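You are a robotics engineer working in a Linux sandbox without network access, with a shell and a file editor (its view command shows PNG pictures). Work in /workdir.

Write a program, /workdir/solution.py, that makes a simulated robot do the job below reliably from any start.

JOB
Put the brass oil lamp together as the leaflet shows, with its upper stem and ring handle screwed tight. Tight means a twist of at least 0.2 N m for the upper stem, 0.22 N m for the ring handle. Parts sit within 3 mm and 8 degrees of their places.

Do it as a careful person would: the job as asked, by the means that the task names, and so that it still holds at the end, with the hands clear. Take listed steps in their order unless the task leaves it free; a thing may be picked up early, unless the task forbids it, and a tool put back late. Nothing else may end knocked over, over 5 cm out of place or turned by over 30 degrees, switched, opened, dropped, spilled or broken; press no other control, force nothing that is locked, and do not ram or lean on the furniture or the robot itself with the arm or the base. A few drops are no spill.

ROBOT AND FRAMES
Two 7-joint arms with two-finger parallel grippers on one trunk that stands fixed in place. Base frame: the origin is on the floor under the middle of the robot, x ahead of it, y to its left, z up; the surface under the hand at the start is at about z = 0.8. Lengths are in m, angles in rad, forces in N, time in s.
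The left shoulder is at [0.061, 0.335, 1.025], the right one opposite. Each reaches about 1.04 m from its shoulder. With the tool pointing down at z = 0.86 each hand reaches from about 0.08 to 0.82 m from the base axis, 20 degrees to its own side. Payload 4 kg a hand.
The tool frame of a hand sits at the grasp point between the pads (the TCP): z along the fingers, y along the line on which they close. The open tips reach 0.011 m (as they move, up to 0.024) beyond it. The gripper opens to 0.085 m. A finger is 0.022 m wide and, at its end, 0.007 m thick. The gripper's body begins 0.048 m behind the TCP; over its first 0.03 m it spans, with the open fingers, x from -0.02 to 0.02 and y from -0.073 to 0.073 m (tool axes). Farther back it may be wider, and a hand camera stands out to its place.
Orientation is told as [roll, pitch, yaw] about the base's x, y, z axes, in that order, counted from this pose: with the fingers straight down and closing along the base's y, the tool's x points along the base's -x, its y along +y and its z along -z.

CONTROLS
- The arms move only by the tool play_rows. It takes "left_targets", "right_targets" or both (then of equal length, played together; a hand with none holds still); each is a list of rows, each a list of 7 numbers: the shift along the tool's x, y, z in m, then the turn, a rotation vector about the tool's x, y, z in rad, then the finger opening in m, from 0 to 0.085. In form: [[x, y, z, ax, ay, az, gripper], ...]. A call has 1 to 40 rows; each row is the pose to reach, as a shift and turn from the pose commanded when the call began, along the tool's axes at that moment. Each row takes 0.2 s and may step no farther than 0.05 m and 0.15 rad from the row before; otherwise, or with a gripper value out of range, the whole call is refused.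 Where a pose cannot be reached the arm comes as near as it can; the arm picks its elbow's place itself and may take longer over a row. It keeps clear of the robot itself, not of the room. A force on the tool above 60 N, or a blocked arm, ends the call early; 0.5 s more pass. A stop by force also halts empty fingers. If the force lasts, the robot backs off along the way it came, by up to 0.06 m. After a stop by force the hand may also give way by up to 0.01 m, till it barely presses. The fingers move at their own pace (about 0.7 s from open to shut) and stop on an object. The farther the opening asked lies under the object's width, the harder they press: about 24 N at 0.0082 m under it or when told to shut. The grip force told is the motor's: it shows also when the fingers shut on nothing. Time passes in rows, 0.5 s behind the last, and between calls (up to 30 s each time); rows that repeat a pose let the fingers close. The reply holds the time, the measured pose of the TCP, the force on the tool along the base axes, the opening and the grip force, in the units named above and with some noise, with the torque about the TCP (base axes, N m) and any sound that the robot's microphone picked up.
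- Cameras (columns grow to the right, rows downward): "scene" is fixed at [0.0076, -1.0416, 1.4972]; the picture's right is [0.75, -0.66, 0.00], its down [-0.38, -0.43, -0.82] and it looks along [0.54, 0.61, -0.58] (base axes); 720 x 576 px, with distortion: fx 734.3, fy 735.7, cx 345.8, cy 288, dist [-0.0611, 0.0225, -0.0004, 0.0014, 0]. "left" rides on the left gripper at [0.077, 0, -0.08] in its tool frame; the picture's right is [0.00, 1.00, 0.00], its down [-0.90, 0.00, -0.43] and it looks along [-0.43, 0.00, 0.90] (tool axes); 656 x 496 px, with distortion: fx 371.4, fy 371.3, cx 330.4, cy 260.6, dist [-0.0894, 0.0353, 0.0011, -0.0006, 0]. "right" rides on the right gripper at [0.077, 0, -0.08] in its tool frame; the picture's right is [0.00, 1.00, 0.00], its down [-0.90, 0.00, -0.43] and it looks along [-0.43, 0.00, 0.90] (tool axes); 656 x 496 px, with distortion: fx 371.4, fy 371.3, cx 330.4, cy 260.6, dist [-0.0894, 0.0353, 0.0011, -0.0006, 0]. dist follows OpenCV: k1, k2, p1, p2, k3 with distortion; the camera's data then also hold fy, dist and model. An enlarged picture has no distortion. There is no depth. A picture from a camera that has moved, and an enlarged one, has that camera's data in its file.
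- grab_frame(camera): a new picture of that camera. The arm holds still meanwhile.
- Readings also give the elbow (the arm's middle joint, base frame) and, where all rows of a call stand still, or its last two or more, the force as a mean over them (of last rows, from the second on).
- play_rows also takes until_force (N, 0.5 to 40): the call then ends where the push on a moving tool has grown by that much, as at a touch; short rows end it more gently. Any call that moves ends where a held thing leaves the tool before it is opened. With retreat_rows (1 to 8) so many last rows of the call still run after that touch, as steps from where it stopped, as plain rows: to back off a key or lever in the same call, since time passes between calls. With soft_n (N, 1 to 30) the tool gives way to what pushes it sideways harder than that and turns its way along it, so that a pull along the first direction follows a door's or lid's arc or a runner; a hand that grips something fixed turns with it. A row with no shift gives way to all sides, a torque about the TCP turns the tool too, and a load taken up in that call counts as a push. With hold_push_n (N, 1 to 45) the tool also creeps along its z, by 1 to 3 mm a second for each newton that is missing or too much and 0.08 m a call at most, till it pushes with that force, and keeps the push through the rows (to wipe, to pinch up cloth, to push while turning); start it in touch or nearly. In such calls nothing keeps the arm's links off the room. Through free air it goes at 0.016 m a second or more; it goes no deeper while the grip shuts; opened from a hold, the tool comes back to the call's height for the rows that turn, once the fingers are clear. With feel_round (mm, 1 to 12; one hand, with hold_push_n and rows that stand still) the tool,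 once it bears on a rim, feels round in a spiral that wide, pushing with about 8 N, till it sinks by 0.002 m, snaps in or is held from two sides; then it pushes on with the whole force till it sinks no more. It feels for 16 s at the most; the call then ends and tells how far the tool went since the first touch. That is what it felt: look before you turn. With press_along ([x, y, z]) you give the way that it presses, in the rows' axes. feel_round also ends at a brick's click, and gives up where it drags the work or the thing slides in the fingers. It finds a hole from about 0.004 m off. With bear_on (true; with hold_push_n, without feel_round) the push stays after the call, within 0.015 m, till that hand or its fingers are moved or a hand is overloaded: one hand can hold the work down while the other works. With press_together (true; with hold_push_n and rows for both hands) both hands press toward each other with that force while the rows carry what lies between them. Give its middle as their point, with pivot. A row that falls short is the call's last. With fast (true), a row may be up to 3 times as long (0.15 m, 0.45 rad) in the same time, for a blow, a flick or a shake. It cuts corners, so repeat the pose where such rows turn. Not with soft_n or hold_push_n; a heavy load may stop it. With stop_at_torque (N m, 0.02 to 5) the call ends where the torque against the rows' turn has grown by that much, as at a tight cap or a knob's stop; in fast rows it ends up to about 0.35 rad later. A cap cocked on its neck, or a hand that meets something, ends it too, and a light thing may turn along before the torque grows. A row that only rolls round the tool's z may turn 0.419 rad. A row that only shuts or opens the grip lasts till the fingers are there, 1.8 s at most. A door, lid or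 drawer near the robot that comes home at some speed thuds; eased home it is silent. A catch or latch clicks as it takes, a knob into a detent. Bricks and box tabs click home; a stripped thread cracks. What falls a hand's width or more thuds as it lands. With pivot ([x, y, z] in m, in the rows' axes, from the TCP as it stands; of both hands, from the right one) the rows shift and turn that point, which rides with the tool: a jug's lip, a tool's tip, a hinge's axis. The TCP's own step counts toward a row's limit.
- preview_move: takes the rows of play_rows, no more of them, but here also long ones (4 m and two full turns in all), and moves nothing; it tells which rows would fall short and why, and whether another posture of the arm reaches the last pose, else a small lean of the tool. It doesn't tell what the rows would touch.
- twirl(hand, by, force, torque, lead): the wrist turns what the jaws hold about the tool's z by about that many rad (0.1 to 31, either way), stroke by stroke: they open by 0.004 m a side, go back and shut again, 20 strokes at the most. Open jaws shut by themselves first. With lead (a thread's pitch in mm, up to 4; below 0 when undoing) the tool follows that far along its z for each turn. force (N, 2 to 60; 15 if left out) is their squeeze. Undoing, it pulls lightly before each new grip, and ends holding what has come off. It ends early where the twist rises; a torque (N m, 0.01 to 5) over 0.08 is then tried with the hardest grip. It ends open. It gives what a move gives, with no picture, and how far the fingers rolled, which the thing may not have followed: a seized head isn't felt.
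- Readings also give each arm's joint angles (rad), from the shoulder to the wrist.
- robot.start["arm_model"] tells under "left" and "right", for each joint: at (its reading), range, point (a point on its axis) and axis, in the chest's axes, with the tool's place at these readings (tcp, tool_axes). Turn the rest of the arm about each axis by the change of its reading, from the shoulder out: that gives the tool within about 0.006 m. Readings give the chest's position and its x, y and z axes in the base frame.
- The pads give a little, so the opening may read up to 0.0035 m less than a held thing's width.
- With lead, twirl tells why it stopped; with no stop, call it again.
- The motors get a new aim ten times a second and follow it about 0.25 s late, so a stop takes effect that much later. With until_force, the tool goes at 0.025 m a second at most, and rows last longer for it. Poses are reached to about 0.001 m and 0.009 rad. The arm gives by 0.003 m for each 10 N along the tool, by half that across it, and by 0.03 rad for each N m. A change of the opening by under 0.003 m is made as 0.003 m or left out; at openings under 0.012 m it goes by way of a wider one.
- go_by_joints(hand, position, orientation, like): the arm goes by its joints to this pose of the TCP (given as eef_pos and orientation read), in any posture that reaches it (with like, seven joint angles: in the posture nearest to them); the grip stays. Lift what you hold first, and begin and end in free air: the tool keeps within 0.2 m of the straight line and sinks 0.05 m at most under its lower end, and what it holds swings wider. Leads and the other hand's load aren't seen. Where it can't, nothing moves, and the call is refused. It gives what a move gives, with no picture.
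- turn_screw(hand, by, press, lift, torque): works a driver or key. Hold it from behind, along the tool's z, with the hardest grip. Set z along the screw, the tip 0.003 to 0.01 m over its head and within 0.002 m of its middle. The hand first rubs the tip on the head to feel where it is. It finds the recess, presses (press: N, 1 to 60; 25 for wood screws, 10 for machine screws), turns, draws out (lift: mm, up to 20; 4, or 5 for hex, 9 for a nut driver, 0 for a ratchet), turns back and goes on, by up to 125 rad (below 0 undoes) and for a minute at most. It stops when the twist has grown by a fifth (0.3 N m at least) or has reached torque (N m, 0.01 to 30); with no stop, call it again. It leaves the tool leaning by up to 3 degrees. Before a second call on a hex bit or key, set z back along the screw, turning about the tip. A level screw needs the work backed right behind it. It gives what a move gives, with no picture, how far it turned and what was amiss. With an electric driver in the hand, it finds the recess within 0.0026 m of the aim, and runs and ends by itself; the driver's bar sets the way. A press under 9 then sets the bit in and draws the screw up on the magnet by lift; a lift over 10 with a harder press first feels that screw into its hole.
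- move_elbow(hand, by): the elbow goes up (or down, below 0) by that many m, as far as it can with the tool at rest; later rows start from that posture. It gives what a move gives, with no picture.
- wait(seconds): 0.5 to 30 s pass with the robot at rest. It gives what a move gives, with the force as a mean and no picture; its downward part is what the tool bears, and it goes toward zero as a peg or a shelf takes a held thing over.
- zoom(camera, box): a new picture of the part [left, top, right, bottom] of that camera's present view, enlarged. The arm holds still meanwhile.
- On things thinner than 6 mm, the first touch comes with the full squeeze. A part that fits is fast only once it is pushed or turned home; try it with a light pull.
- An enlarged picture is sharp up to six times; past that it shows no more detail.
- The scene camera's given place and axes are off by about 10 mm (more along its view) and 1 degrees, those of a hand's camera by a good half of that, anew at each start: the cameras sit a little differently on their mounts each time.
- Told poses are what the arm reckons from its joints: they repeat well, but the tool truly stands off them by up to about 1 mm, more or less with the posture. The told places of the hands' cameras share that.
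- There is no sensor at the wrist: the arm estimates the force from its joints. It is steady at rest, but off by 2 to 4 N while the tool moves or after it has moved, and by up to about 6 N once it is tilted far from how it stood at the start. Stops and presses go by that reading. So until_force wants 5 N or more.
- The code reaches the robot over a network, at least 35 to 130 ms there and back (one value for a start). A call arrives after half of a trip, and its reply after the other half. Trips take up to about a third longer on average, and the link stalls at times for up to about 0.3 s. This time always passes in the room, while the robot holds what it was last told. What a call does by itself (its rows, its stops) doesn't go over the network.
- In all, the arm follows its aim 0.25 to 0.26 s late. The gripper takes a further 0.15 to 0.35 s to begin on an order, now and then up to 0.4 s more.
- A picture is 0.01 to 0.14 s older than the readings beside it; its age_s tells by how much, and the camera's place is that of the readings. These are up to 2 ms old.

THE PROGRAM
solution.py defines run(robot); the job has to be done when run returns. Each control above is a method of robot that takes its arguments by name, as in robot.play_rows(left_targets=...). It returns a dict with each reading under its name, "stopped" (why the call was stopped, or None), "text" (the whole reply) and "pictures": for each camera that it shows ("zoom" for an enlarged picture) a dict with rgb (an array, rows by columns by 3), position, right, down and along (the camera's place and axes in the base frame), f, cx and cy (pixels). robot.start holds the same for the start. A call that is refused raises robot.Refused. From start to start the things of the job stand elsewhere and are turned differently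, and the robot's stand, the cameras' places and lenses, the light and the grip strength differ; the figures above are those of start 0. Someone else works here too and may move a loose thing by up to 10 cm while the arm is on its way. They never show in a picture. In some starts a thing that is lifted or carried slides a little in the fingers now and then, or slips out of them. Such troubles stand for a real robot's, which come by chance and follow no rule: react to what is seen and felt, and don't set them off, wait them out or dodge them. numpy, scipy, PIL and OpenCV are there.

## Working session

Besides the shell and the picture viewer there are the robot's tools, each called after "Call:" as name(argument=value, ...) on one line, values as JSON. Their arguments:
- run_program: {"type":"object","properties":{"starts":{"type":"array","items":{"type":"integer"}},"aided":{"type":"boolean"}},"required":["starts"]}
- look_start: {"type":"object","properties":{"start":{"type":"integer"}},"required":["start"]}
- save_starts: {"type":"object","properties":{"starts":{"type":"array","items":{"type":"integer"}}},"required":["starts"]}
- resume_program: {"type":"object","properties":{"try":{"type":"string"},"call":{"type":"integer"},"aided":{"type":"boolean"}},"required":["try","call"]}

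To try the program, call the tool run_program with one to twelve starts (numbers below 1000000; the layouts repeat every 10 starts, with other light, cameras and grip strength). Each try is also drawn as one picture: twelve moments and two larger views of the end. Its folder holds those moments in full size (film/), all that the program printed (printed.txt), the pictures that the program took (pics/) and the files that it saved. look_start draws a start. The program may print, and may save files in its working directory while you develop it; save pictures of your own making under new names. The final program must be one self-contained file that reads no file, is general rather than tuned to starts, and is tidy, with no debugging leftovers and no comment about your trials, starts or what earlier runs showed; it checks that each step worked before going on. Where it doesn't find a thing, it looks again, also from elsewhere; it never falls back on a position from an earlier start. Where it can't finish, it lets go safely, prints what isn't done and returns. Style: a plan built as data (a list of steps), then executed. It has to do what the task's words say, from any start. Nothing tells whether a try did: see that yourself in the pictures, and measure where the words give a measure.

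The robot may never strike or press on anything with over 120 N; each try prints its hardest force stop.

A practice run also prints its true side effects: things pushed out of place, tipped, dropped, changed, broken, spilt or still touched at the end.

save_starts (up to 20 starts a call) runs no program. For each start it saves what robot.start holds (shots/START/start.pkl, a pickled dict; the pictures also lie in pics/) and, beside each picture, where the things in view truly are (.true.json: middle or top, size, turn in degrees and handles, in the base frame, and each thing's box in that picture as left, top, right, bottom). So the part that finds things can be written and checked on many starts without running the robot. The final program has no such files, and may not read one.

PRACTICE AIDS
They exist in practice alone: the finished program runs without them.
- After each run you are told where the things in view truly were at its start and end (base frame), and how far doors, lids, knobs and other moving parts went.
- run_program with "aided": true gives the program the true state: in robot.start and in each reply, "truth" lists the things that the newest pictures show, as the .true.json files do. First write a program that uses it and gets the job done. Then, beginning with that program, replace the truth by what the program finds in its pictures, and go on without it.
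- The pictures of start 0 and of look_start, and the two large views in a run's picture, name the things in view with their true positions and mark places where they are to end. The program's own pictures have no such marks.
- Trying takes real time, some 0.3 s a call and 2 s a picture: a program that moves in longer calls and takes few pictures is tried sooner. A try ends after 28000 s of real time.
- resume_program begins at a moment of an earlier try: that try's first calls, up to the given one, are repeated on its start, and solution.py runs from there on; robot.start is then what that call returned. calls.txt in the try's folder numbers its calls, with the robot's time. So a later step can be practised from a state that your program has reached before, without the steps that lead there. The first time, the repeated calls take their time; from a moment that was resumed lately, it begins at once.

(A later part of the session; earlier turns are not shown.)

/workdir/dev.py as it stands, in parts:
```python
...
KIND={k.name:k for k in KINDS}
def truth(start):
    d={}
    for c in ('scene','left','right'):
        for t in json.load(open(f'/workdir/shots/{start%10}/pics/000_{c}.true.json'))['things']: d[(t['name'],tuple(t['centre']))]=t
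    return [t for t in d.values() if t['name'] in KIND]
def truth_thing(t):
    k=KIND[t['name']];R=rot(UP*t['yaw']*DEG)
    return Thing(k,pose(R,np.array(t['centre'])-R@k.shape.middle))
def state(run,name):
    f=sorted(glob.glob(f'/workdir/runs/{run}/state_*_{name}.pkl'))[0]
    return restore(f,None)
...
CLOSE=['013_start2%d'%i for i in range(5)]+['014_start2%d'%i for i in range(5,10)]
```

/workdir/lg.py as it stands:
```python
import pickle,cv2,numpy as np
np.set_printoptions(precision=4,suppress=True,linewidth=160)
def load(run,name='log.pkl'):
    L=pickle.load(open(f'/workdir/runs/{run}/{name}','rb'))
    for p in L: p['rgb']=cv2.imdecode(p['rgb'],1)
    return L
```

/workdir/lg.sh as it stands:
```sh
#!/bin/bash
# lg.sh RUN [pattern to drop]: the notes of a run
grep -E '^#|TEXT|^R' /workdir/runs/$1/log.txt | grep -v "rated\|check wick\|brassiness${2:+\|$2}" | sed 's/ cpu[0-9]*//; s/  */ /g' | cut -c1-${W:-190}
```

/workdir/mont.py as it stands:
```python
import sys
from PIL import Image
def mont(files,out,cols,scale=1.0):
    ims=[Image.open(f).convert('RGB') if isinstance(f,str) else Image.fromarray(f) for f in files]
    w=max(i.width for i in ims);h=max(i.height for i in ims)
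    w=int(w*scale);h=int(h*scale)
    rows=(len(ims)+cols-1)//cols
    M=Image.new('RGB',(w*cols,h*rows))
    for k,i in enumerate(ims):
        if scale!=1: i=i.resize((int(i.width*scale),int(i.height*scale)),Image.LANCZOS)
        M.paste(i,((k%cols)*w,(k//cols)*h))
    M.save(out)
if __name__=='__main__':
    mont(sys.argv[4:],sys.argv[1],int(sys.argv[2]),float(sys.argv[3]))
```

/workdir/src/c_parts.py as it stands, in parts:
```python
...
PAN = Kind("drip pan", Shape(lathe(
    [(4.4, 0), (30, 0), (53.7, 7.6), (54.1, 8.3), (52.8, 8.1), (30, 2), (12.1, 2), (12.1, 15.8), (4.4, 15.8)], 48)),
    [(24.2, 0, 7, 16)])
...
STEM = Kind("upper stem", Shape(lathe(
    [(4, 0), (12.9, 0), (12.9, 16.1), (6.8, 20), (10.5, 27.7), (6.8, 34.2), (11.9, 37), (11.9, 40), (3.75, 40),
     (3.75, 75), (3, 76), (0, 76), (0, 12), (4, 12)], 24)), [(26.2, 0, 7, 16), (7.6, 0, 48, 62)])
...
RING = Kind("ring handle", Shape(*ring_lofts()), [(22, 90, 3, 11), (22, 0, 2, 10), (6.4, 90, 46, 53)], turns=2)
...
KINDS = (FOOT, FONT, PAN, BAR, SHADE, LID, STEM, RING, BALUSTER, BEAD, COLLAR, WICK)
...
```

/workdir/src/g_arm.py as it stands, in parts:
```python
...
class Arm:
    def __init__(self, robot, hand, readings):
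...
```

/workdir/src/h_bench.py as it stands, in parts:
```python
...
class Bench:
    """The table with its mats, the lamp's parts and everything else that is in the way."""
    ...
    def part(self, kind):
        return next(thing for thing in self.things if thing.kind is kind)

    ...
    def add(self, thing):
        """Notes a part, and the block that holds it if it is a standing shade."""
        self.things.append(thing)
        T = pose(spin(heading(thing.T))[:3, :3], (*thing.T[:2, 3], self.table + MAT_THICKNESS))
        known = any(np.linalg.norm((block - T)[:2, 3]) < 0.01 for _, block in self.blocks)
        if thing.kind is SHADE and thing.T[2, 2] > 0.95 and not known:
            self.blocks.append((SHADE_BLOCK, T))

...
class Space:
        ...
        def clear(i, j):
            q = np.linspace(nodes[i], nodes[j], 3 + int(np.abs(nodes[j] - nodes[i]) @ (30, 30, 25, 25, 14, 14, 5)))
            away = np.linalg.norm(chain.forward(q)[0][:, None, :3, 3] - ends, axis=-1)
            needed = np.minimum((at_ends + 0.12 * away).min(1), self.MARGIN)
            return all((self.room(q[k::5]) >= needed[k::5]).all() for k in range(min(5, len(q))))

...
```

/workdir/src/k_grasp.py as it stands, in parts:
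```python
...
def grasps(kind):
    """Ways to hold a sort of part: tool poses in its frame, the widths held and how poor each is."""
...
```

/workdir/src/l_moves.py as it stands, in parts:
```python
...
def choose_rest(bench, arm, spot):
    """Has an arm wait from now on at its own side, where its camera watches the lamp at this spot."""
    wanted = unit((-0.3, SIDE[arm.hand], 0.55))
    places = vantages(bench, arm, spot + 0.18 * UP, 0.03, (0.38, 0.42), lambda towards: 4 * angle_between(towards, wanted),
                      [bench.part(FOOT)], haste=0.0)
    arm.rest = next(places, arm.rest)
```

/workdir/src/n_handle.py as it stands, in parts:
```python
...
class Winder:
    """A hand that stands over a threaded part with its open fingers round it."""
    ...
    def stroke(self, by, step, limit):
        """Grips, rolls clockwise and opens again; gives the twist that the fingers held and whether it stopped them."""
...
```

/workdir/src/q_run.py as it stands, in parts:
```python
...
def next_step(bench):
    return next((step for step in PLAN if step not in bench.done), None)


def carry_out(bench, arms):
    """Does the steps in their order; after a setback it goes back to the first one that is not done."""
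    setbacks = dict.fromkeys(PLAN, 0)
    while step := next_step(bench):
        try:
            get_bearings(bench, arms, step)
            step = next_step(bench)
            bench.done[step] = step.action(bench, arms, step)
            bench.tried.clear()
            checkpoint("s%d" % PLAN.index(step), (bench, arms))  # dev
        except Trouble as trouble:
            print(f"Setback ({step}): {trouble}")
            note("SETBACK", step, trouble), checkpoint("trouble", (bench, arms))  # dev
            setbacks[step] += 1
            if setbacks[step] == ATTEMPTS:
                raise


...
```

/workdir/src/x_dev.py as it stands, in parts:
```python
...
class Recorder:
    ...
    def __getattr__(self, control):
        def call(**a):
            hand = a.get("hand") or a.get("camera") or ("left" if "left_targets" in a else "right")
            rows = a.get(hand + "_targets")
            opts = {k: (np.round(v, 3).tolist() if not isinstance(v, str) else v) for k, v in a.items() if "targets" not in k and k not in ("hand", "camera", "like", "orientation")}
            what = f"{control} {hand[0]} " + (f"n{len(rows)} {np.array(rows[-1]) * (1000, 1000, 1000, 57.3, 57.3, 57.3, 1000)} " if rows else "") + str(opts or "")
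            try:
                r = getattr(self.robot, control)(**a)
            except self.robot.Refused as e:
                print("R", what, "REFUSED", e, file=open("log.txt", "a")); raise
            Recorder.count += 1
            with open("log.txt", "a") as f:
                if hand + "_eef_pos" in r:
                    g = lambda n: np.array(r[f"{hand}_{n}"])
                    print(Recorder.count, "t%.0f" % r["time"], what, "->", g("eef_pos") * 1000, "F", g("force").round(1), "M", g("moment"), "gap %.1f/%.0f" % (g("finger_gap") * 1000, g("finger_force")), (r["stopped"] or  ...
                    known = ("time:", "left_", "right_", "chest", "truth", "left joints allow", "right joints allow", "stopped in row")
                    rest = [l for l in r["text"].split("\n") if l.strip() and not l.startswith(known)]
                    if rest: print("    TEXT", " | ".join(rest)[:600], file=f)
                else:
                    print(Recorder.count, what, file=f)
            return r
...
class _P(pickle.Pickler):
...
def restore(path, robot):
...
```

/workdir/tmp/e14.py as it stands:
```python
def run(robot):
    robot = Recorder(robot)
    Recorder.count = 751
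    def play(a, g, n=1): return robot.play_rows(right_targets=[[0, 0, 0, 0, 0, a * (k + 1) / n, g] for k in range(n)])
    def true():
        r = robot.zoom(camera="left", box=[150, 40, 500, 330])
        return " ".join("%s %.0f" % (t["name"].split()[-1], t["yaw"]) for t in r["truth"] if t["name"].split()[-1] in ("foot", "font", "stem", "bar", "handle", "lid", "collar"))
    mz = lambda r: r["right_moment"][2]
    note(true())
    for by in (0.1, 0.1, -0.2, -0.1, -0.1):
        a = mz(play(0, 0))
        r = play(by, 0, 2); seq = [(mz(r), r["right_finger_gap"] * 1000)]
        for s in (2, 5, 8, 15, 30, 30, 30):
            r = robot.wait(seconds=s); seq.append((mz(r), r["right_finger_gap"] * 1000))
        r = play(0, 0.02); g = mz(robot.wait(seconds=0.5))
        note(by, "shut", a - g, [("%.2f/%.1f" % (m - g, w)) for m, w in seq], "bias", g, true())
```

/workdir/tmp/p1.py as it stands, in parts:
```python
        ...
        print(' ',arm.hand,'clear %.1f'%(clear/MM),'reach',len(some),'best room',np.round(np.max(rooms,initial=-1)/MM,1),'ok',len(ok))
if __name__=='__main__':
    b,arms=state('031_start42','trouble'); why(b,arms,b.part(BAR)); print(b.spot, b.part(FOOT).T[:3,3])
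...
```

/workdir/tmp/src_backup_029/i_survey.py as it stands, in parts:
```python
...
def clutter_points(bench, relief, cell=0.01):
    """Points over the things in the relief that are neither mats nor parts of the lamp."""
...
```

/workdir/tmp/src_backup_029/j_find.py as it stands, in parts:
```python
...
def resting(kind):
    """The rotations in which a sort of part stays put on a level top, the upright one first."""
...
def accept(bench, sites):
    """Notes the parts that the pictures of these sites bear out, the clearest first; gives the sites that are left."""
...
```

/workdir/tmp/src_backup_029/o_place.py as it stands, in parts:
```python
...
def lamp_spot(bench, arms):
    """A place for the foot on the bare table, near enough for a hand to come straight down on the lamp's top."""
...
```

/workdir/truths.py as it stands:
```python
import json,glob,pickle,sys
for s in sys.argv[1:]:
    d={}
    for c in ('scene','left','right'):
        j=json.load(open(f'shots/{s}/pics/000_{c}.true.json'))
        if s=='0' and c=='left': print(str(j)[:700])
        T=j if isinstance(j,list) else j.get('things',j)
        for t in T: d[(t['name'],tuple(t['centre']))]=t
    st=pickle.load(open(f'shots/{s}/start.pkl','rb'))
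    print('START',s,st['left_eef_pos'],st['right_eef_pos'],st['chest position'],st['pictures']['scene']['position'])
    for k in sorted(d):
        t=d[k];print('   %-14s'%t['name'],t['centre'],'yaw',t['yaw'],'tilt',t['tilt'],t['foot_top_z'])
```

```bash
cd /workdir && W=170 ./lg.sh 031_start45 "check \|CHECKPOINT\|wring" | head -120; python3 -m tmp.p1
```

```text
# 74 sites 17 (lamp foot oil font drip pan shade bar lamp shade lamp shade font lid upper stem ring handle baluster brass bead fluted collar wick holder wick holder wick 
# 141 sites 2 (ring handle)
# 155 spot [608.42 105. 799.95] [644. 80.52 801.28] (-0.01 0.45)
# 155 plan lamp foot left 0.29 w8 | tilt 30 az -45 camz 0.50 open 26 c 0.11 | tilt 30 az -45 camz 0.50 open 26 c 0.11
# 161 pick lamp foot left [0.81] [391.] [-1.22 -1.05 -0.09] -0.00
# 164 gripped 7.90 7.80 40.9
# 172 plan baluster left 0.92 w32 | tilt 50 az -106 camz 0.77 open 50 c 0.29 | tilt 50 az -90 camz 0.77 open 50 c 0.32
# 178 pick baluster left [0.79] [203.] [-0.53 1.33 -0.05] -0.00
# 181 gripped 32.80 32.50 41.0
# 188 sight baluster [0.56 0.87] [-0.27 0.53 -0.44] [-0.13 -0.56 0.36] lamp [0.83 0.75] [129. 72.] [-0.49 -1.74 0.07] -0.00
# 190 over [0.08 0.6 1.15]
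# 191 entry False [ 0.18 0.2 -8.65]
# 193 slide False [ 0.18 -0.6 2.15]
# 198 plan drip pan left 1.34 w24 | tilt 40 az -45 camz 0.64 open 42 c 0.24 | tilt 40 az -75 camz 0.64 open 42 c 0.43
# 203 pick drip pan left [0.84] [357.] [-0.53 0.8 -0.07] -0.00
# 206 gripped 24.80 24.20 40.4
# 213 sight drip pan [0.84 0.53] [-0.34 0.79 0.38] [-0.66 -0.67 0.08] lamp [0.71 0.62] [ 62. 116.] [-0.43 -0.09 0.27] -0.00
# 215 over [0.28 0.15 0.16]
# 216 entry False [-0.22 0.15 -7.84]
# 217 slide False [0.28 0.35 1.56]
# 222 plan brass bead left 1.44 w27 | tilt 40 az -102 camz 0.64 open 45 c 0.20 | tilt 40 az -75 camz 0.64 open 45 c 0.72
# 226 pick brass bead left [0.77] [150.] [-0.82 0.15 -0.03] 0.00
# 229 gripped 26.80 27.00 40.9
# 236 poor sight [0.28 0.85] [0.84 0.83]
# 236 sight brass bead [0.29 0.86] [-1.18 0.26 -0.86] [-0.07 -1.08 0.17] lamp [0.81 0.82] [87. 61.] [-0.7 0.09 0.27] 0.00
# 238 over [ 0.69 -0.06 0.07]
# 239 entry False [-0.21 1.14 -7.93]
# 240 slide False [0.79 0.84 2.87]
# 245 plan oil font left 0.40 w55 | tilt 20 az -90 camz 0.34 open 73 c 0.14 | tilt 20 az -60 camz 0.34 open 73 c 0.09
# 249 pick oil font left [0.56] [982.] [-0.25 2.5 -0.18] 0.24
# 252 gripped 56.90 55.40 40.6
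# 260 sight oil font [0.67 0.62] [-1.03 1.01 0.44] [0.31 0.35 0.31] lamp [0.54 0.83] [ 25. 128.] [-0.48 0.54 0. ] 0.00
# 262 over [0.25 0.17 0.07]
# 263 entry False [-0.35 0.07 -8.13]
# 264 slide False [-0.45 -0.13 1.57]
# 269 plan wick holder left 1.83 w16 | tilt 0 az -24 camz 0.00 open 34 c 0.08 | tilt 0 az -103 camz 0.00 open 34 c 0.81
# 274 pick wick holder left [0.79] [89.] [-0.19 -0.12 -0. ] 0.00
# 277 gripped 15.70 15.80 40.6
# 284 sight wick holder [0.55 0.94] [-0.18 0.15 1.32] [-0.25 -0.9 -0. ] lamp [0.68 0.82] [237. 314.] [-0.68 0.13 -0.06] 0.13
# 286 over [ 0.67 0.01 -0.25]
# 287 entry False [ 0.17 0.31 -7.85]
# 288 slide False [-0.33 0.11 1.65]
# 293 plan wick holder left 1.89 w16 | tilt 0 az -148 camz -0.00 open 34 c 0.09 | tilt 0 az -78 camz 0.00 open 34 c 0.85
# 297 pick wick holder left [0.77] [89.] [-0.49 -0.47 -0. ] 0.00
# 300 gripped 15.70 15.80 41.2
# 307 sight wick holder [0.75 0.28] [0.71 0.33 0.78] [-0.39 -1.54 -0.01] lamp [0.57 0.75] [351. 466.] [-0.52 -0.32 -0.42] 0.10
# 309 over [-0.2 -0.09 -0.48]
# 310 entry False [ 0.1 -0.19 -7.58]
# 311 slide False [0.5 0.21 2.22]
# 316 plan wick holder left 2.07 w16 | tilt 10 az -47 camz 0.17 open 34 c 0.18 | tilt 10 az -61 camz 0.17 open 34 c 0.93
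# 320 pick wick holder left [0.78] [91.] [-1.01 0.58 0.01] 0.00
# 323 gripped 15.70 15.80 40.9
# 330 sight wick holder [0.48 0.91] [-0.06 0.2 1.49] [-0.42 -1.34 -0.13] lamp [0.55 0.8 ] [374. 254.] [0.33 0.05 0.26] 0.15
# 332 over [-0.27 -0.17 0.1 ]
# 333 entry False [-0.17 -0.37 -7.7 ]
# 334 slide False [-0.17 0.43 1.4 ]
# 339 plan wick holder left 2.01 w16 | tilt 0 az 156 camz -0.00 open 34 c 0.19 | tilt 0 az -8 camz 0.00 open 34 c 0.81
# 342 pick wick holder left [0.79] [100.] [-0.94 1.26 0.01] -0.00
# 345 gripped 16.00 15.80 40.9
# 352 sight wick holder [0.55 0.82] [-0.97 0.27 -0.21] [-0.26 -0.36 0.08] lamp [0.54 0.91] [349. 147.] [-0.5 0.13 -0.1 ] -0.03
# 354 over [-0.2 0.87 0.51]
# 355 entry False [ 0.5 -0.43 -8.49]
# 356 slide False [-0.1 0.07 2.71]
# 361 plan font lid left 1.08 w20 | tilt 10 az -45 camz 0.17 open 38 c 0.05 | tilt 10 az -45 camz 0.17 open 38 c 0.22
# 366 pick font lid left [0.85] [263.] [-1.36 -0.79 -0.06] -0.00
# 369 gripped 20.30 20.00 40.9
# 377 sight font lid [0.68 0.76] [-0.24 -0.07 0.44] [-0.04 0.21 -0.01] lamp [0.56 0.71] [24. 79.] [ 0.15 -0.14 -0.41] -0.00
# 379 over [0.06 0.25 0.67]
# 380 entry False [-0.24 -0.85 -8.23]
# 381 slide False [ 0.16 -0.05 1.77]
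# 386 plan upper stem right 1.67 w8 | tilt 6 az -25 camz -0.05 open 26 c 0.42 | tilt 90 az 60 camz 1.00 open 26 c 0.27
# 394 pick upper stem right [0.76] [262.] [-1.33 0.01 -0.09] 0.02
# 397 gripped 7.60 7.60 40.9
# 405 sight upper stem [0.57 0.76] [0.57 0.33 1.33] [-0.56 -0.73 0.28] lamp [ nan 0.67] [ 0. 36.] [ 0.3 -0.11 0.2 ] 0.00
# 407 over [ 0.31 -0.08 -0.27]
# 408 entry False [ 0.41 -0.88 -7.37]
# 413 screw left 0.21 [ 0.24 0.76 -0.4 0.79 0.27 1.64 -0.26]
# 422 pick upper stem left [0.72 0.79] [234. 208.] [-0.43 -0.34 -0.64] -0.00
# 596 SETBACK screw the upper stem the upper stem does not get tight
# 596 screw left 0.21 [ 0.39 0.72 0. 0.82 -0. 1.6 -0.39]
# 602 pick upper stem left [0.67 0.78] [234. 217.] [-0.63 -0.51 -0.99] 0.00
# 849 shoved oil font [0.38 0.89 0.56] -12.64
# 849 plan shade bar right 2.55 w20 | tilt 20 az 81 camz 0.34 open 38 c 0.76 | tilt 20 az 65 camz 0.34 open 38 c 0.93
# 858 pick shade bar right [0.7] [574.] [-0.39 -1.22 -0.07] -0.07
# 861 gripped 20.90 20.00 40.8
# 868 sight shade bar [0.77 0.64] [-0.99 -0.17 1.28] [ 0.28 0.14 -0.12] lamp [0.68 0.7 ] [157. 259.] [-0.15 0.79 -1.08] 0.00
# 870 over [ 0.8 -0.67 0.47]
# 871 entry False [-0.1 -0.27 -8.03]
# 872 slide False [ 0.1 -0.17 1.27]
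# 877 plan fluted collar right 1.18 w27 | tilt 20 az 65 camz 0.34 open 45 c 0.11 | tilt 20 az 52 camz 0.34 open 45 c 0.40
# 882 pick fluted collar right [0.81] [204.] [-0.52 -0.95 -0.01] -0.03
# 885 gripped 25.90 27.00 41.1
# 893 sight fluted collar [0.78 0.78] [-0.44 0.02 0. ] [0.07 0.11 0.01] lamp [0.43 0.87] [110. 54.] [-0.87 -0.13 0.36] 0.00
# 895 over [0.07 0.08 0.03]
# 896 entry False [ 0.07 0.68 -7.97]
# 897 slide False [-0.03 -0.52 2.33]
# 902 plan ring handle right 0.34 w6 | tilt 30 az 90 camz 0.50 open 24 c 0.23 | tilt 30 az 60 camz 0.50 open 24 c 0.05
# 907 pick ring handle right [0.87] [162.] [ 0.88 -1.2 0. ] 0.17
# 910 gripped 6.80 6.40 41.3
# 917 sight ring handle [0.59 0.85] [0.93 0.15 0.21] [ 0.24 -0.2 0.33] lamp [0.77 0.77] [43. 32.] [-0.2 -0.51 0.12] -0.00
# 919 over [-0.11 0.39 -0.04]
# 920 entry False [-0.01 0.09 -4.74]
# 921 slide False [-0.01 0.09 -0.34]
# 926 screw left 1.24 [ 0.31 0.77 0. 0.59 -0. 1.78 -1.36]
# 934 pick ring handle left [0.72 0.85] [171. 169.] [ 1.18 1.22 -0.81] -0.29
# 986 plan lamp shade right 0.69 w2 | tilt 30 az 90 camz 0.50 open 20 c 0.24 | tilt 30 az -26 camz 0.50 open 20 c 0.39
# 993 pick lamp shade right [0.7] [148.] [ 1.12 -0.59 -0. ] 0.11
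# 996 gripped 2.00 2.00 34.3
# 1003 sight lamp shade [0.66 0.73] [-0.8 0.08 1.65] [-0.86 -0.17 0.3 ] lamp [0.67 0.75] [268. 287.] [-1.36 0.78 0.21] 0.25
# 1005 over [0.35 0.17 0.99]
# 1006 entry False [ 0.05 -0.43 -8.11]
# 1007 slide False [ 0.25 -0.23 2.29]
# 1012 plan lamp shade left 0.43 w2 | tilt 30 az -90 camz 0.50 open 20 c 0.25 | tilt 30 az -25 camz 0.50 open 20 c 0.12
# 1022 pick lamp shade left [0.59] [147.] [-0.76 -0.03 -0. ] 0.01
# 1025 gripped 2.00 2.00 34.5
# 1032 poor sight [0.7 0.82] [0.49 nan]
# 1032 sight lamp shade [0.72 0.82] [0.4 0.03 0.63] [-0.35 0.44 0.45] lamp [0.49 nan] [218. 0.] [0.28 0.12 0.01] 0.85
# 1034 over [ 0.2 -0.24 -0.45]
# 1035 entry False [ 0.3 -0.24 -7.15]
# 1036 slide False [0.2 0.36 2.15]
shade bar [605.4263 -43.7394 808.4304] axis [0.0014 0.0017 1.    ] lowest 0.1864367603767736 holds 165
  left clear 4.4 reach 17 best room 10.0 ok 17
  right clear 4.4 reach 17 best room 10.0 ok 16
[ 0.6032 -0.025   0.8002] [ 0.7117 -0.0267  0.8001]
fluted collar [ 620.2724 -394.3286  807.4106] axis [ 0.0003 -0.0012 -1.    ] lowest 0.8823222459395375 holds 558
  left clear 0.8 reach 0 best room -1000.0 ok 0
  right clear 0.8 reach 0 best room -1000.0 ok 0
ring handle [ 564.9363 -349.9089  824.3045] axis [-0.2065 -0.958  -0.1991] lowest 15.912501805718682 holds 643
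  left clear 10.1 reach 11 best room 10.0 ok 0
  right clear 10.1 reach 71 best room 10.0 ok 42
wick holder [ 555.4368 -101.2956  808.2277] axis [ 0.9902 -0.1391  0.0069] lowest 0.24628379906743714 holds 269
  left clear -2.7 reach 0 best room -1000.0 ok 0
  right clear -2.7 reach 0 best room -1000.0 ok 0
wick holder [579.9337  55.9517 808.5757] axis [ 0.5716 -0.8205 -0.0102] lowest 0.5714766014226491 holds 269
  left clear 2.4 reach 10 best room -6.5 ok 0
  right clear 2.4 reach 10 best room -6.5 ok 0
```

View /workdir/runs/031_start42/film.png

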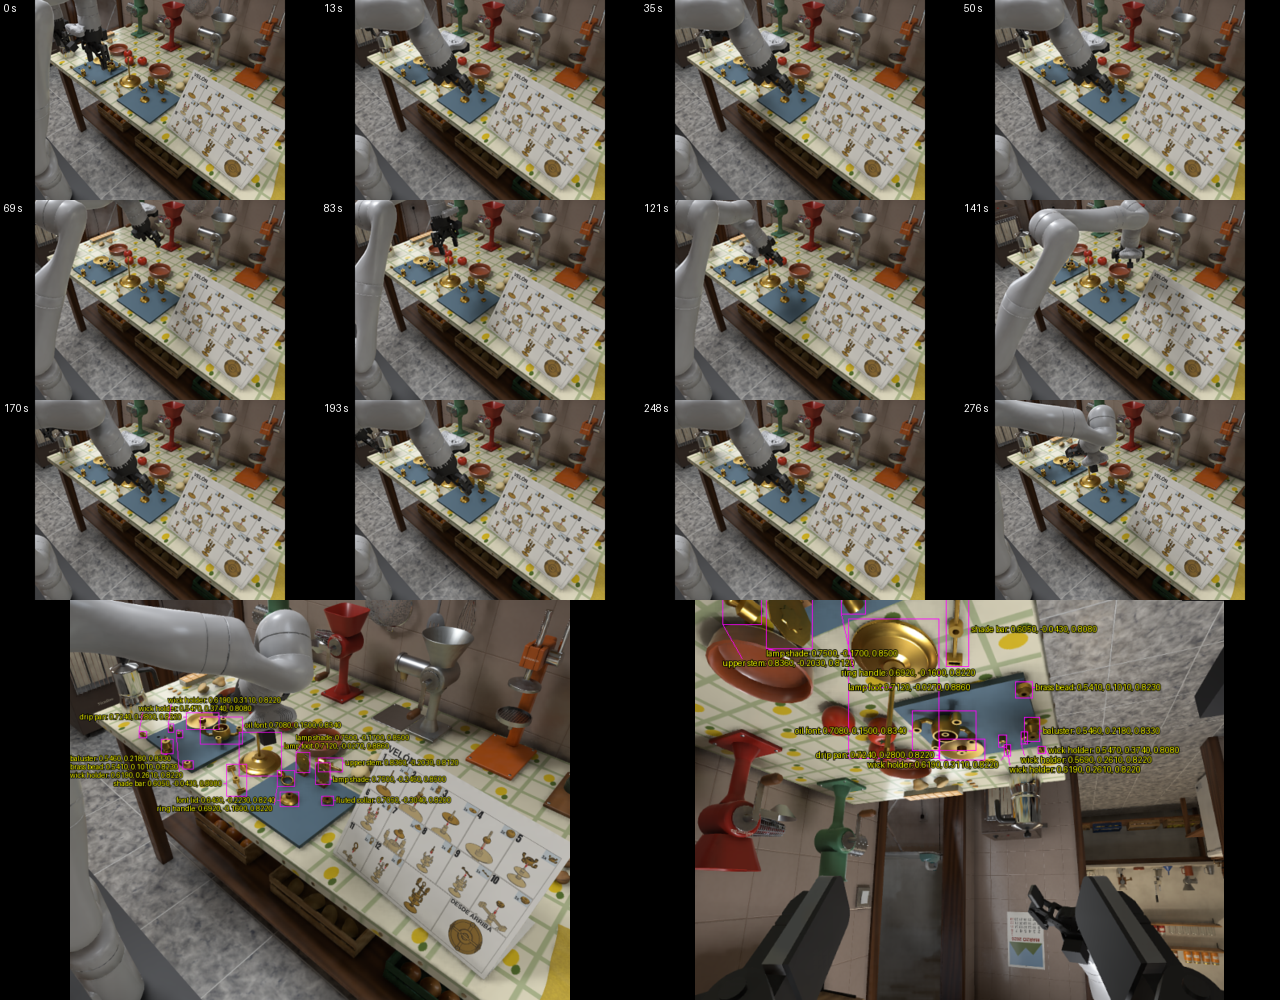

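```bash
cd /workdir && python3 truths.py 3 2 0 | cut -c1-900; for s in 40 41 43 45; do grep -E "CHECKPOINT" runs/031_start$s/log.txt | awk '{printf "%s:%s:%s ", $5,$2,$3}'; echo; tail -1 runs/031_start$s/calls.txt | cut -c1-80; done; cat > tmp/p2.py <<'E'
from dev import *
for k in KINDS: print(k.name, [int(np.degrees(np.arccos(np.clip(R[2,2],-1,1)))) for R in resting(k)], len(grasps(k)[0]))
E
python3 -m tmp.p2
```

```text
START 3 [0.435, 0.1478, 1.1049] [0.4492, -0.3047, 1.0583] [0.0, -0.0002, 1.0248] [-0.0863 -1.0055  1.3766]
   baluster       [0.516, 0.234, 0.833] yaw -18.0 tilt 0 [0.814, 0.852]
   brass bead     [0.535, 0.135, 0.823] yaw -90.0 tilt 0 [0.814, 0.832]
   drip pan       [0.669, 0.339, 0.822] yaw 178.0 tilt 0 [0.814, 0.83]
   fluted collar  [0.621, -0.394, 0.806] yaw 36.0 tilt 180 [0.8, 0.812]
   font lid       [0.525, -0.146, 0.824] yaw -67.0 tilt 0 [0.814, 0.834]
   lamp foot      [0.674, -0.021, 0.886] yaw -91.0 tilt 0 [0.8, 0.972]
   lamp shade     [0.7, -0.245, 0.85] yaw 0.0 tilt 0 [0.814, 0.887]
   lamp shade     [0.7, -0.17, 0.85] yaw 0.0 tilt 0 [0.814, 0.887]
   oil font       [0.666, 0.174, 0.834] yaw 91.0 tilt 0 [0.814, 0.854]
   ring handle    [0.559, -0.344, 0.821] yaw 13.0 tilt 103 [0.803, 0.84]
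   shade bar      [0.615, -0.2, 0.822] yaw -90.0 tilt 0 [0.814, 0.83]
   upper stem     [0.736, -0.348, 0.828] yaw -33.0 tilt 65 [0.8, 0.856]
   wick holder    [0.482, 0.176, 0.818] yaw 76.0 tilt 0 [0.8, 0.836]
   wick holder    [0.52, 0.32, 0.822] yaw -90.0 tilt 0 [0.804, 0.84]
   wick holder    [0.539, 0.081, 0.818] yaw -64.0 tilt 0 [0.8, 0.836]
   wick holder    [0.55, 0.359, 0.818] yaw 25.0 tilt 0 [0.8, 0.836]
START 2 [0.421, 0.1832, 1.1349] [0.4032, -0.221, 1.1439] [0.0001, -0.0, 1.0247] [-0.3753 -0.9547  2.3046]
   baluster       [0.546, 0.218, 0.833] yaw -37.0 tilt 0 [0.814, 0.852]
   brass bead     [0.541, 0.101, 0.823] yaw -112.0 tilt 0 [0.814, 0.832]
   drip pan       [0.724, 0.28, 0.822] yaw -91.0 tilt 0 [0.814, 0.83]
   fluted collar  [0.705, -0.304, 0.82] yaw -6.0 tilt 0 [0.814, 0.826]
   font lid       [0.643, -0.223, 0.824] yaw 75.0 tilt 0 [0.814, 0.834]
   lamp foot      [0.712, -0.027, 0.886] yaw -88.0 tilt 0 [0.8, 0.972]
   lamp shade     [0.75, -0.245, 0.85] yaw 0.0 tilt 0 [0.814, 0.887]
   lamp shade     [0.75, -0.17, 0.85] yaw 0.0 tilt 0 [0.814, 0.887]
   oil font       [0.708, 0.15, 0.834] yaw -46.0 tilt 0 [0.814, 0.854]
   ring handle    [0.692, -0.16, 0.822] yaw -4.0 tilt 101 [0.805, 0.839]
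   shade bar      [0.605, -0.043, 0.808] yaw 65.0 tilt 0 [0.8, 0.816]
   upper stem     [0.836, -0.203, 0.812] yaw -169.0 tilt 92 [0.792, 0.832]
   wick holder    [0.547, 0.374, 0.808] yaw -177.0 tilt 90 [0.798, 0.818]
   wick holder    [0.569, 0.261, 0.822] yaw -91.0 tilt 0 [0.804, 0.84]
   wick holder    [0.619, 0.261, 0.822] yaw -91.0 tilt 0 [0.804, 0.84]
   wick holder    [0.619, 0.311, 0.822] yaw -91.0 tilt 0 [0.804, 0.84]
{'time_s': 0.0, 'things': [{'name': 'lamp foot', 'centre': [0.65, -0.06, 0.886], 'size': [0.13, 0.13, 0.172], 'yaw': -90.0, 'tilt': 0, 'foot_top_z': [0.8, 0.972], 'box': [104, 314, 215, 393]}, {'name': 'baluster', 'centre': [0.509, 0.169, 0.833], 'size': [0.033, 0.033, 0.038], 'yaw': -5.0, 'tilt': 0, 'foot_top_z': [0.814, 0.852], 'box': [340, 244, 373, 287]}, {'name': 'drip pan', 'centre': [0.675, 0.24, 0.822], 'size': [0.11, 0.11, 0.016], 'yaw': -90.0, 'tilt': 0, 'foot_top_z': [0.814, 0.83], 'box': [366, 352, 460, 422]}, {'name': 'brass bead', 'centre': [0.478, 0.046, 0.814], 'size': [0.028, 0.026, 0.018], 'yaw': -65.0, 'tilt': 56, 'foot_top_z': [0.795, 0.832], 'box': [212, 213, 241, 241]},
START 0 [0.4349, 0.1496, 1.0737] [0.4559, -0.2961, 1.0758] [0.0001, -0.0001, 1.0249] [ 0.0076 -1.0416  1.4972]
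   baluster       [0.509, 0.169, 0.833] yaw -5.0 tilt 0 [0.814, 0.852]
   brass bead     [0.478, 0.046, 0.814] yaw -65.0 tilt 56 [0.795, 0.832]
   drip pan       [0.675, 0.24, 0.822] yaw -90.0 tilt 0 [0.814, 0.83]
   fluted collar  [0.646, -0.362, 0.82] yaw 92.0 tilt 0 [0.814, 0.826]
   font lid       [0.535, -0.095, 0.81] yaw -62.0 tilt 0 [0.8, 0.82]
   lamp foot      [0.65, -0.06, 0.886] yaw -90.0 tilt 0 [0.8, 0.972]
   lamp shade     [0.7, -0.295, 0.85] yaw 0.0 tilt 0 [0.814, 0.887]
   lamp shade     [0.7, -0.22, 0.85] yaw 0.0 tilt 0 [0.814, 0.887]
   oil font       [0.66, 0.11, 0.834] yaw -45.0 tilt 0 [0.814, 0.854]
   ring handle    [0.565, -0.351, 0.822] yaw -12.0 tilt 101 [0.805, 0.839]
   shade bar      [0.53, -0.261, 0.822] yaw 30.0 tilt 0 [0.814, 0.83]
   upper stem     [0.708, -0.39, 0.826] yaw 56.0 tilt 92 [0.806, 0.846]
   wick holder    [0.52, 0.22, 0.822] yaw -90.0 tilt 0 [0.804, 0.84]
   wick holder    [0.52, 0.27, 0.822] yaw -90.0 tilt 0 [0.804, 0.84]
   wick holder    [0.57, 0.22, 0.822] yaw -90.0 tilt 0 [0.804, 0.84]
   wick holder    [0.57, 0.27, 0.822] yaw -90.0 tilt 0 [0.804, 0.84]
survey:142:cpu41 s0:176:cpu44 trouble:189:cpu49 s1:288:cpu62 s2:314:cpu65 s3:338:cpu75 s4:362:cpu78 s5:386:cpu81 s6:410:cpu85 s7:433:cpu88 s8:456:cpu92 s9:481:cpu94 trouble:502:cpu100 s10:515:cpu101 s11:624:cpu106 s12:649:cpu108 s13:673:cpu112 trouble:711:cpu118 trouble:760:cpu126 trouble:773:cpu129 trouble:774:cpu129 trouble:775:cpu129 trouble:776:cpu129 trouble:777:cpu129 
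778 1341.7 s play_rows
survey:145:cpu43 s0:163:cpu45 s1:192:cpu49 s2:216:cpu51 s3:240:cpu57 s4:264:cpu60 s5:288:cpu62 s6:312:cpu67 s7:335:cpu70 s8:361:cpu73 s9:387:cpu76 s10:418:cpu83 trouble:663:cpu89 trouble:777:cpu111 trouble:861:cpu127 trouble:945:cpu143 trouble:1044:cpu165 trouble:1125:cpu181 trouble:1208:cpu197 trouble:1290:cpu212 
1292 2611.1 s go_by_joints
survey:143:cpu41 s0:161:cpu43 s1:190:cpu48 s2:220:cpu52 s3:243:cpu56 s4:266:cpu58 s5:290:cpu61 s6:313:cpu71 s7:336:cpu82 s8:359:cpu89 s9:385:cpu91 s10:408:cpu96 trouble:545:cpu98 s11:739:cpu102 s12:764:cpu104 trouble:764:cpu106 trouble:764:cpu107 trouble:764:cpu108 trouble:764:cpu109 trouble:764:cpu110 trouble:764:cpu111 trouble:764:cpu112 
766 1151.6 s go_by_joints
survey:155:cpu43 s0:172:cpu45 s1:198:cpu49 s2:222:cpu52 s3:245:cpu60 s4:269:cpu63 s5:293:cpu66 s6:316:cpu70 s7:339:cpu75 s8:361:cpu82 s9:386:cpu85 s10:413:cpu90 trouble:596:cpu91 s11:849:cpu96 s12:877:cpu98 s13:902:cpu101 s14:926:cpu104 s15:986:cpu106 s16:1012:cpu108 s17:1041:cpu113 s18:1046:cpu114 
1046 1552.4 s zoom
lamp foot [0] 196
oil font [0, 180] 91
drip pan [0, 180] 28
shade bar [0, 180, 89] 165
lamp shade [0, 90] 269
font lid [0, 180, 132] 9
upper stem [0, 92] 379
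ring handle [0, 101] 643
baluster [0, 95, 180] 279
brass bead [0, 50, 90] 279
fluted collar [0, 180, 90] 558
wick holder [0, 90] 269
```

```bash
cd /workdir && ls runs/*/state_*survey.pkl | tail -22; cat > tmp/p2.py <<'E'
from dev import *
for r in CLOSE+['015_start34','015_start37']:
    try:
        b,arms=state(r,'survey')[:2]
        print(r,len(b.things),len(b.clutter),[k.name for k in b.missing][:4], sorted(b.__dict__), sorted(set(Arm.__init__.__code__.co_names)-set(arms['left'].__dict__)) if r==CLOSE[0] else '')
    except Exception as e: print(r,e)
E
python3 -m tmp.p2; ls tmp/*.py | tr '\n' ' '
```

```text
runs/011_start16/state_0074_survey.pkl
runs/011_start17/state_0074_survey.pkl
runs/012_start18/state_0074_survey.pkl
runs/012_start19/state_0073_survey.pkl
runs/013_start20/state_0148_survey.pkl
runs/013_start21/state_0147_survey.pkl
runs/013_start22/state_0146_survey.pkl
runs/013_start23/state_0153_survey.pkl
runs/013_start24/state_0146_survey.pkl
runs/014_start25/state_0146_survey.pkl
runs/014_start26/state_0146_survey.pkl
runs/014_start27/state_0149_survey.pkl
runs/014_start28/state_0148_survey.pkl
runs/014_start29/state_0149_survey.pkl
runs/015_start34/state_0146_survey.pkl
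runs/015_start35/state_0166_survey.pkl
runs/015_start37/state_0156_survey.pkl
runs/031_start40/state_0142_survey.pkl
runs/031_start41/state_0145_survey.pkl
runs/031_start42/state_0155_survey.pkl
runs/031_start43/state_0143_survey.pkl
runs/031_start45/state_0155_survey.pkl
013_start20 0 6894 ['lamp foot', 'oil font', 'drip pan', 'shade bar'] ['blocks', 'clutter', 'edge', 'mats', 'relief', 'sites', 'spot', 'table', 'things', 'tried'] ['Chain', 'SIDE', 'T', 'WIDE_OPEN', 'array', 'eye', 'float32', 'np', 'ones', 'origin', 'pose', 'stance', 'zeros']
013_start21 0 7990 ['lamp foot', 'oil font', 'drip pan', 'shade bar'] ['blocks', 'clutter', 'edge', 'mats', 'relief', 'sites', 'spot', 'table', 'things', 'tried'] 
013_start22 0 8844 ['lamp foot', 'oil font', 'drip pan', 'shade bar'] ['blocks', 'clutter', 'edge', 'mats', 'relief', 'sites', 'spot', 'table', 'things', 'tried'] 
013_start23 0 7797 ['lamp foot', 'oil font', 'drip pan', 'shade bar'] ['blocks', 'clutter', 'edge', 'mats', 'relief', 'sites', 'spot', 'table', 'things', 'tried'] 
013_start24 0 7540 ['lamp foot', 'oil font', 'drip pan', 'shade bar'] ['blocks', 'clutter', 'edge', 'mats', 'relief', 'sites', 'spot', 'table', 'things', 'tried'] 
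014_start25 0 7328 ['lamp foot', 'oil font', 'drip pan', 'shade bar'] ['blocks', 'clutter', 'edge', 'mats', 'relief', 'sites', 'spot', 'table', 'things', 'tried'] 
014_start26 0 7173 ['lamp foot', 'oil font', 'drip pan', 'shade bar'] ['blocks', 'clutter', 'edge', 'mats', 'relief', 'sites', 'spot', 'table', 'things', 'tried'] 
014_start27 0 7901 ['lamp foot', 'oil font', 'drip pan', 'shade bar'] ['blocks', 'clutter', 'edge', 'mats', 'relief', 'sites', 'spot', 'table', 'things', 'tried'] 
014_start28 0 8580 ['lamp foot', 'oil font', 'drip pan', 'shade bar'] ['blocks', 'clutter', 'edge', 'mats', 'relief', 'sites', 'spot', 'table', 'things', 'tried'] 
014_start29 0 7607 ['lamp foot', 'oil font', 'drip pan', 'shade bar'] ['blocks', 'clutter', 'edge', 'mats', 'relief', 'sites', 'spot', 'table', 'things', 'tried'] 
015_start34 16 5821 [] ['blocks', 'clutter', 'doubtful', 'edge', 'mats', 'spot', 'table', 'things', 'tried'] 
015_start37 16 6468 [] ['blocks', 'clutter', 'doubtful', 'edge', 'mats', 'spot', 'table', 'things', 'tried'] 
tmp/cal.py tmp/e1.py tmp/e10.py tmp/e11.py tmp/e12.py tmp/e13.py tmp/e14.py tmp/e2.py tmp/e3.py tmp/e4.py tmp/e5.py tmp/e6.py tmp/e7.py tmp/e8.py tmp/e9.py tmp/fake.py tmp/m1.py tmp/m2.py tmp/mk_data.py tmp/model.py tmp/p1.py tmp/p2.py tmp/r1.py tmp/refine.py tmp/t1.py tmp/t10.py tmp/t11.py tmp/t12.py tmp/t13.py tmp/t14.py tmp/t15.py tmp/t16.py tmp/t17.py tmp/t18.py tmp/t19.py tmp/t2.py tmp/t3.py tmp/t30.py tmp/t31.py tmp/t32.py tmp/t4.py tmp/t5.py tmp/t6.py tmp/t7.py tmp/t8.py tmp/t9.py tmp/v.py tmp/x1.py tmp/x2.py tmp/x3.py tmp/x4.py tmp/xlib.py 
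```

```bash
cd /workdir && cat > tmp/mkb.py <<'E'
"""benches for the ten layouts -> tmp/benches/state_0000_L.pkl"""
from dev import *
import dev
dev.VERBOSE=False
os.makedirs('tmp/benches',exist_ok=True)
ref,refarms=state('031_start40','survey')
for L in range(10):
    if L in (0,1,2,3,5): b,arms=state('031_start4%d'%L,'survey')
    else:
        b,arms=state(CLOSE[L],'survey')[:2]
        b.done={}
        for a in arms.values():
            a.stance=a.origin=None
            a.__dict__.setdefault('gain',np.ones(3,np.float32))
        for s in b.sites:
            s.verdict=(None,None,0.0)
            s.kinds=[KIND[k.name] for k in s.kinds]
        accept(b,b.sites)
        b.clutter=clutter_points(b,b.relief)
        del b.sites,b.relief
    print(L,len(b.things),len(b.clutter),[k.name for k in b.missing])
    with open('tmp/benches/state_0000_%d.pkl'%L,'wb') as f: dev._P(f).dump((b,arms))
E
time python3 -m tmp.mkb
```

```text
0 16 5280 []
1 16 6240 []
2 16 6202 []
3 16 5489 []
4 16 5658 []
5 16 5757 []
6 14 5986 ['lamp foot', 'drip pan']
7 16 6281 []
8 16 6519 []
9 16 5903 []
real	1m31.311s
user	2m19.145s
sys	0m1.555s
```

```bash
cd /workdir && cat > tmp/sim.py <<'E'
"""planner-only run of the whole plan with perfect sight"""
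from dev import *
import dev
from tmp.fake import FakeRobot
class Sim(FakeRobot):
    width=0.0
    def play_rows(self,**k):
        h='left' if 'left_targets' in k else 'right'
        r=super().play_rows(**k)
        r[h+'_finger_gap']=max(r[h+'_finger_gap'],self.width if r[h+'_finger_gap']<1e-6 else 0)
        r[h+'_finger_force']=30;r[h+'_moment']=np.zeros(3);r[h+'_force']=np.zeros(3)
        return r
def fake_fit(guesses,*a,**k):
    for g in guesses: g.shown=g.borne=np.array([0.1])
def fake_home(self,needed):
    for _ in range(2): self.stroke(np.pi,0.2,0.3)
    return True
real_pick=dev.pick
def fake_pick(bench,transfer,thing):
    transfer.arm.robot.width=transfer.width
    return real_pick(bench,transfer,thing)
dev.fit=fake_fit;dev.pick=fake_pick;dev.zoom_on=lambda *a,**k:None;dev.fingers_in=lambda v:[];dev.sight=lambda *a:0.0
dev.check_seats=lambda *a:None;dev.checkpoint=lambda *a:None;dev.spy=lambda a:None;dev.Winder.wind_home=fake_home
dev.Arm.zoom=lambda *a:None
LOG=[]
def lognote(*w):
    if w[0] in ('plan','SETBACK','screw','spot','aside'): LOG.append(' '.join(map(dev._fmt,w)))
dev.note=lognote
def load(L):
    b,arms=restore('tmp/benches/state_0000_%d.pkl'%L,None)
    if b.missing:
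        for t in truth(L):
            if KIND[t['name']] in b.missing: b.add(truth_thing(t))
    return ready(b,arms)
def ready(b,arms):
    for k,v in Bench().__dict__.items(): b.__dict__.setdefault(k,v)
    for a in arms.values(): a.offset=np.zeros(3)
    sim=Sim(arms)
    for a in arms.values(): a.readings.update(sim.put(a,a.q))
    return b,arms
def go(b,arms):
    LOG.clear();t=time.process_time()
    try:
        with contextlib.redirect_stdout(None): dev.carry_out(b,arms)
        res='ok'
    except Trouble as e: res='FAIL %s: %s'%(dev.next_step(b),e)
    return res,time.process_time()-t
if __name__=='__main__':
    for L in map(int,sys.argv[1]):
        b,arms=load(L);res,t=go(b,arms)
        plans=[l for l in LOG if l.startswith('plan')]
        print(L,res,'cpu %.0f'%t,'calls',arms['left'].robot.n,'plans',len(plans),'setbacks',sum(l.startswith('SETB') for l in LOG),flush=True)
        if sys.argv[2:]: print('\n'.join('   '+l for l in LOG if sys.argv[2] in l))
E
(python3 -m tmp.sim 01234 > tmp/a.txt 2>&1 & python3 -m tmp.sim 56789 > tmp/b.txt 2>&1; wait); cat tmp/a.txt tmp/b.txt
```

```text
0 FAIL mount the ring handle: there is no way to bring the ring handle to its place cpu 79 calls 557 plans 56 setbacks 7
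1 FAIL mount the ring handle: there is no way to take the ring handle cpu 46 calls 272 plans 41 setbacks 7
2 FAIL stand the lamp foot: there is no way to take the shade bar cpu 4 calls 2 plans 21 setbacks 7
3 FAIL mount the fluted collar: there is no way to take the fluted collar cpu 44 calls 253 plans 40 setbacks 7
4 FAIL mount the ring handle: there is no way to bring the ring handle to its place cpu 93 calls 562 plans 57 setbacks 7
5 ok cpu 40 calls 345 plans 16 setbacks 0
6 FAIL mount the drip pan: there is no way to take the drip pan cpu 15 calls 35 plans 30 setbacks 7
7 FAIL mount the upper stem: there is no way to take the upper stem cpu 64 calls 183 plans 38 setbacks 7
8 FAIL mount the ring handle: there is no way to bring the ring handle to its place cpu 77 calls 533 plans 55 setbacks 7
9 FAIL mount the upper stem: there is no way to take the upper stem cpu 64 calls 181 plans 38 setbacks 7
```

```bash
cd /workdir
cat > tmp/p3.py <<'E'
from tmp.sim import *
from tmp.p1 import why
import tmp.p1
for L,k in ((6,PAN),(7,STEM),(9,STEM),(1,RING),(0,RING),(4,RING),(8,RING)):
    b,arms=load(L); print('L',L)
    b.spot=lamp_spot(b,arms)
    for a in arms.values(): choose_rest(b,a,b.spot)
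    why(b,arms,b.part(k))
E
python3 -m tmp.p3; python3 truths.py 1 4 5 6 7 8 9 | grep -v "tilt 0 " | cut -c1-110 | grep -v "^{"
```

```text
L 6
drip pan [725. 340. 822.] axis [0. 0. 1.] lowest 14.37416828854099 holds 28
  left clear 8.2 reach 23 best room 1.6 ok 0
  right clear 8.2 reach 3 best room -2.1 ok 0
L 7
upper stem [ 785.6442 -378.9651  812.7342] axis [-0.9349 -0.3527 -0.0401] lowest 0.5837347927586389 holds 379
  left clear 6.8 reach 0 best room -1000.0 ok 0
  right clear 6.8 reach 38 best room 0.1 ok 0
L 9
upper stem [ 775.5032 -191.0532  813.4771] axis [-0.0003  0.9992 -0.0409] lowest 0.9111765665960059 holds 379
  left clear 8.0 reach 0 best room -1000.0 ok 0
  right clear 8.0 reach 77 best room 1.2 ok 0
L 1
ring handle [ 710.7853 -264.5563  823.5649] axis [-0.6068 -0.7689 -0.2018] lowest 15.334280135707479 holds 643
  left clear 9.7 reach 0 best room -1000.0 ok 0
  right clear 9.7 reach 49 best room -4.7 ok 0
L 0
ring handle [ 564.9363 -349.9089  824.3045] axis [-0.2065 -0.958  -0.1991] lowest 15.912501805718682 holds 643
  left clear 10.1 reach 11 best room 10.0 ok 6
  right clear 10.1 reach 71 best room 10.0 ok 45
L 4
ring handle [ 638.8816 -388.1139  822.8776] axis [-0.6803  0.7065 -0.1949] lowest 15.036018423811303 holds 643
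  left clear 9.0 reach 6 best room 9.8 ok 6
  right clear 9.0 reach 54 best room 9.8 ok 32
L 8
ring handle [ 665.1045 -227.2857  823.7225] axis [-0.9552 -0.2227 -0.1947] lowest 15.808523461562585 holds 643
  left clear 9.8 reach 8 best room 10.0 ok 3
  right clear 9.8 reach 50 best room 10.0 ok 50
START 1 [0.4148, 0.1981, 1.0734] [0.4193, -0.1892, 1.1109] [-0.0002, 0.0, 1.0246] [ 1.1521 -1.0023  1.4907]
   drip pan       [0.68, 0.355, 0.821] yaw -96.0 tilt 19 [0.794, 0.847]
   ring handle    [0.711, -0.265, 0.822] yaw -39.0 tilt 101 [0.805, 0.839]
   upper stem     [0.567, -0.24, 0.826] yaw 90.0 tilt 92 [0.807, 0.845]
   wick holder    [0.556, 0.382, 0.808] yaw 177.0 tilt 90 [0.796, 0.819]
START 4 [0.4317, 0.1587, 1.0759] [0.4682, -0.2762, 1.0565] [-0.0, -0.0, 1.0248] [ 0.1056 -1.121   1.3459]
   ring handle    [0.639, -0.388, 0.822] yaw -136.0 tilt 101 [0.805, 0.839]
   upper stem     [0.785, -0.186, 0.826] yaw -169.0 tilt 92 [0.808, 0.844]
START 5 [0.4708, 0.2712, 1.0914] [0.4371, -0.1417, 1.0806] [-0.0002, 0.0, 1.0247] [ 0.0149 -0.8964  1.4861]
   upper stem     [0.501, -0.211, 0.826] yaw -66.0 tilt 93 [0.807, 0.844]
START 6 [0.4898, 0.2358, 1.0558] [0.4088, -0.2102, 1.0956] [0.0002, -0.0, 1.0249] [-0.0065 -0.7576  2.0861]
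   font lid       [0.585, -0.041, 0.818] yaw 131.0 tilt 18 [0.796, 0.84]
   ring handle    [0.694, -0.277, 0.822] yaw -94.0 tilt 101 [0.805, 0.839]
   upper stem     [0.774, -0.291, 0.826] yaw 78.0 tilt 92 [0.807, 0.845]
   wick holder    [0.566, 0.43, 0.808] yaw -1.0 tilt 90 [0.798, 0.818]
START 7 [0.431, 0.1614, 1.1236] [0.422, -0.1827, 1.1488] [-0.0001, -0.0001, 1.0248] [ 0.1414 -1.0109  1.5392]
   ring handle    [0.603, -0.367, 0.817] yaw 57.0 tilt 115 [0.786, 0.847]
   upper stem     [0.786, -0.379, 0.812] yaw -79.0 tilt 92 [0.794, 0.83]
START 8 [0.4043, 0.2203, 1.1436] [0.4357, -0.1456, 1.0857] [-0.0, 0.0001, 1.0249] [-0.566   0.8361  2.0374]
   fluted collar  [0.604, -0.269, 0.811] yaw 127.0 tilt 57 [0.793, 0.83]
   ring handle    [0.665, -0.228, 0.822] yaw -77.0 tilt 101 [0.805, 0.839]
   upper stem     [0.784, -0.226, 0.828] yaw -33.0 tilt 65 [0.8, 0.856]
START 9 [0.412, 0.2047, 1.146] [0.4301, -0.1627, 1.1208] [0.0, 0.0, 1.0247] [ 1.0766 -0.6604  1.7754]
   fluted collar  [0.588, -0.322, 0.81] yaw 85.0 tilt 30 [0.797, 0.823]
   ring handle    [0.646, -0.248, 0.822] yaw 175.0 tilt 101 [0.805, 0.839]
   upper stem     [0.776, -0.191, 0.812] yaw -7.0 tilt 92 [0.793, 0.831]
```

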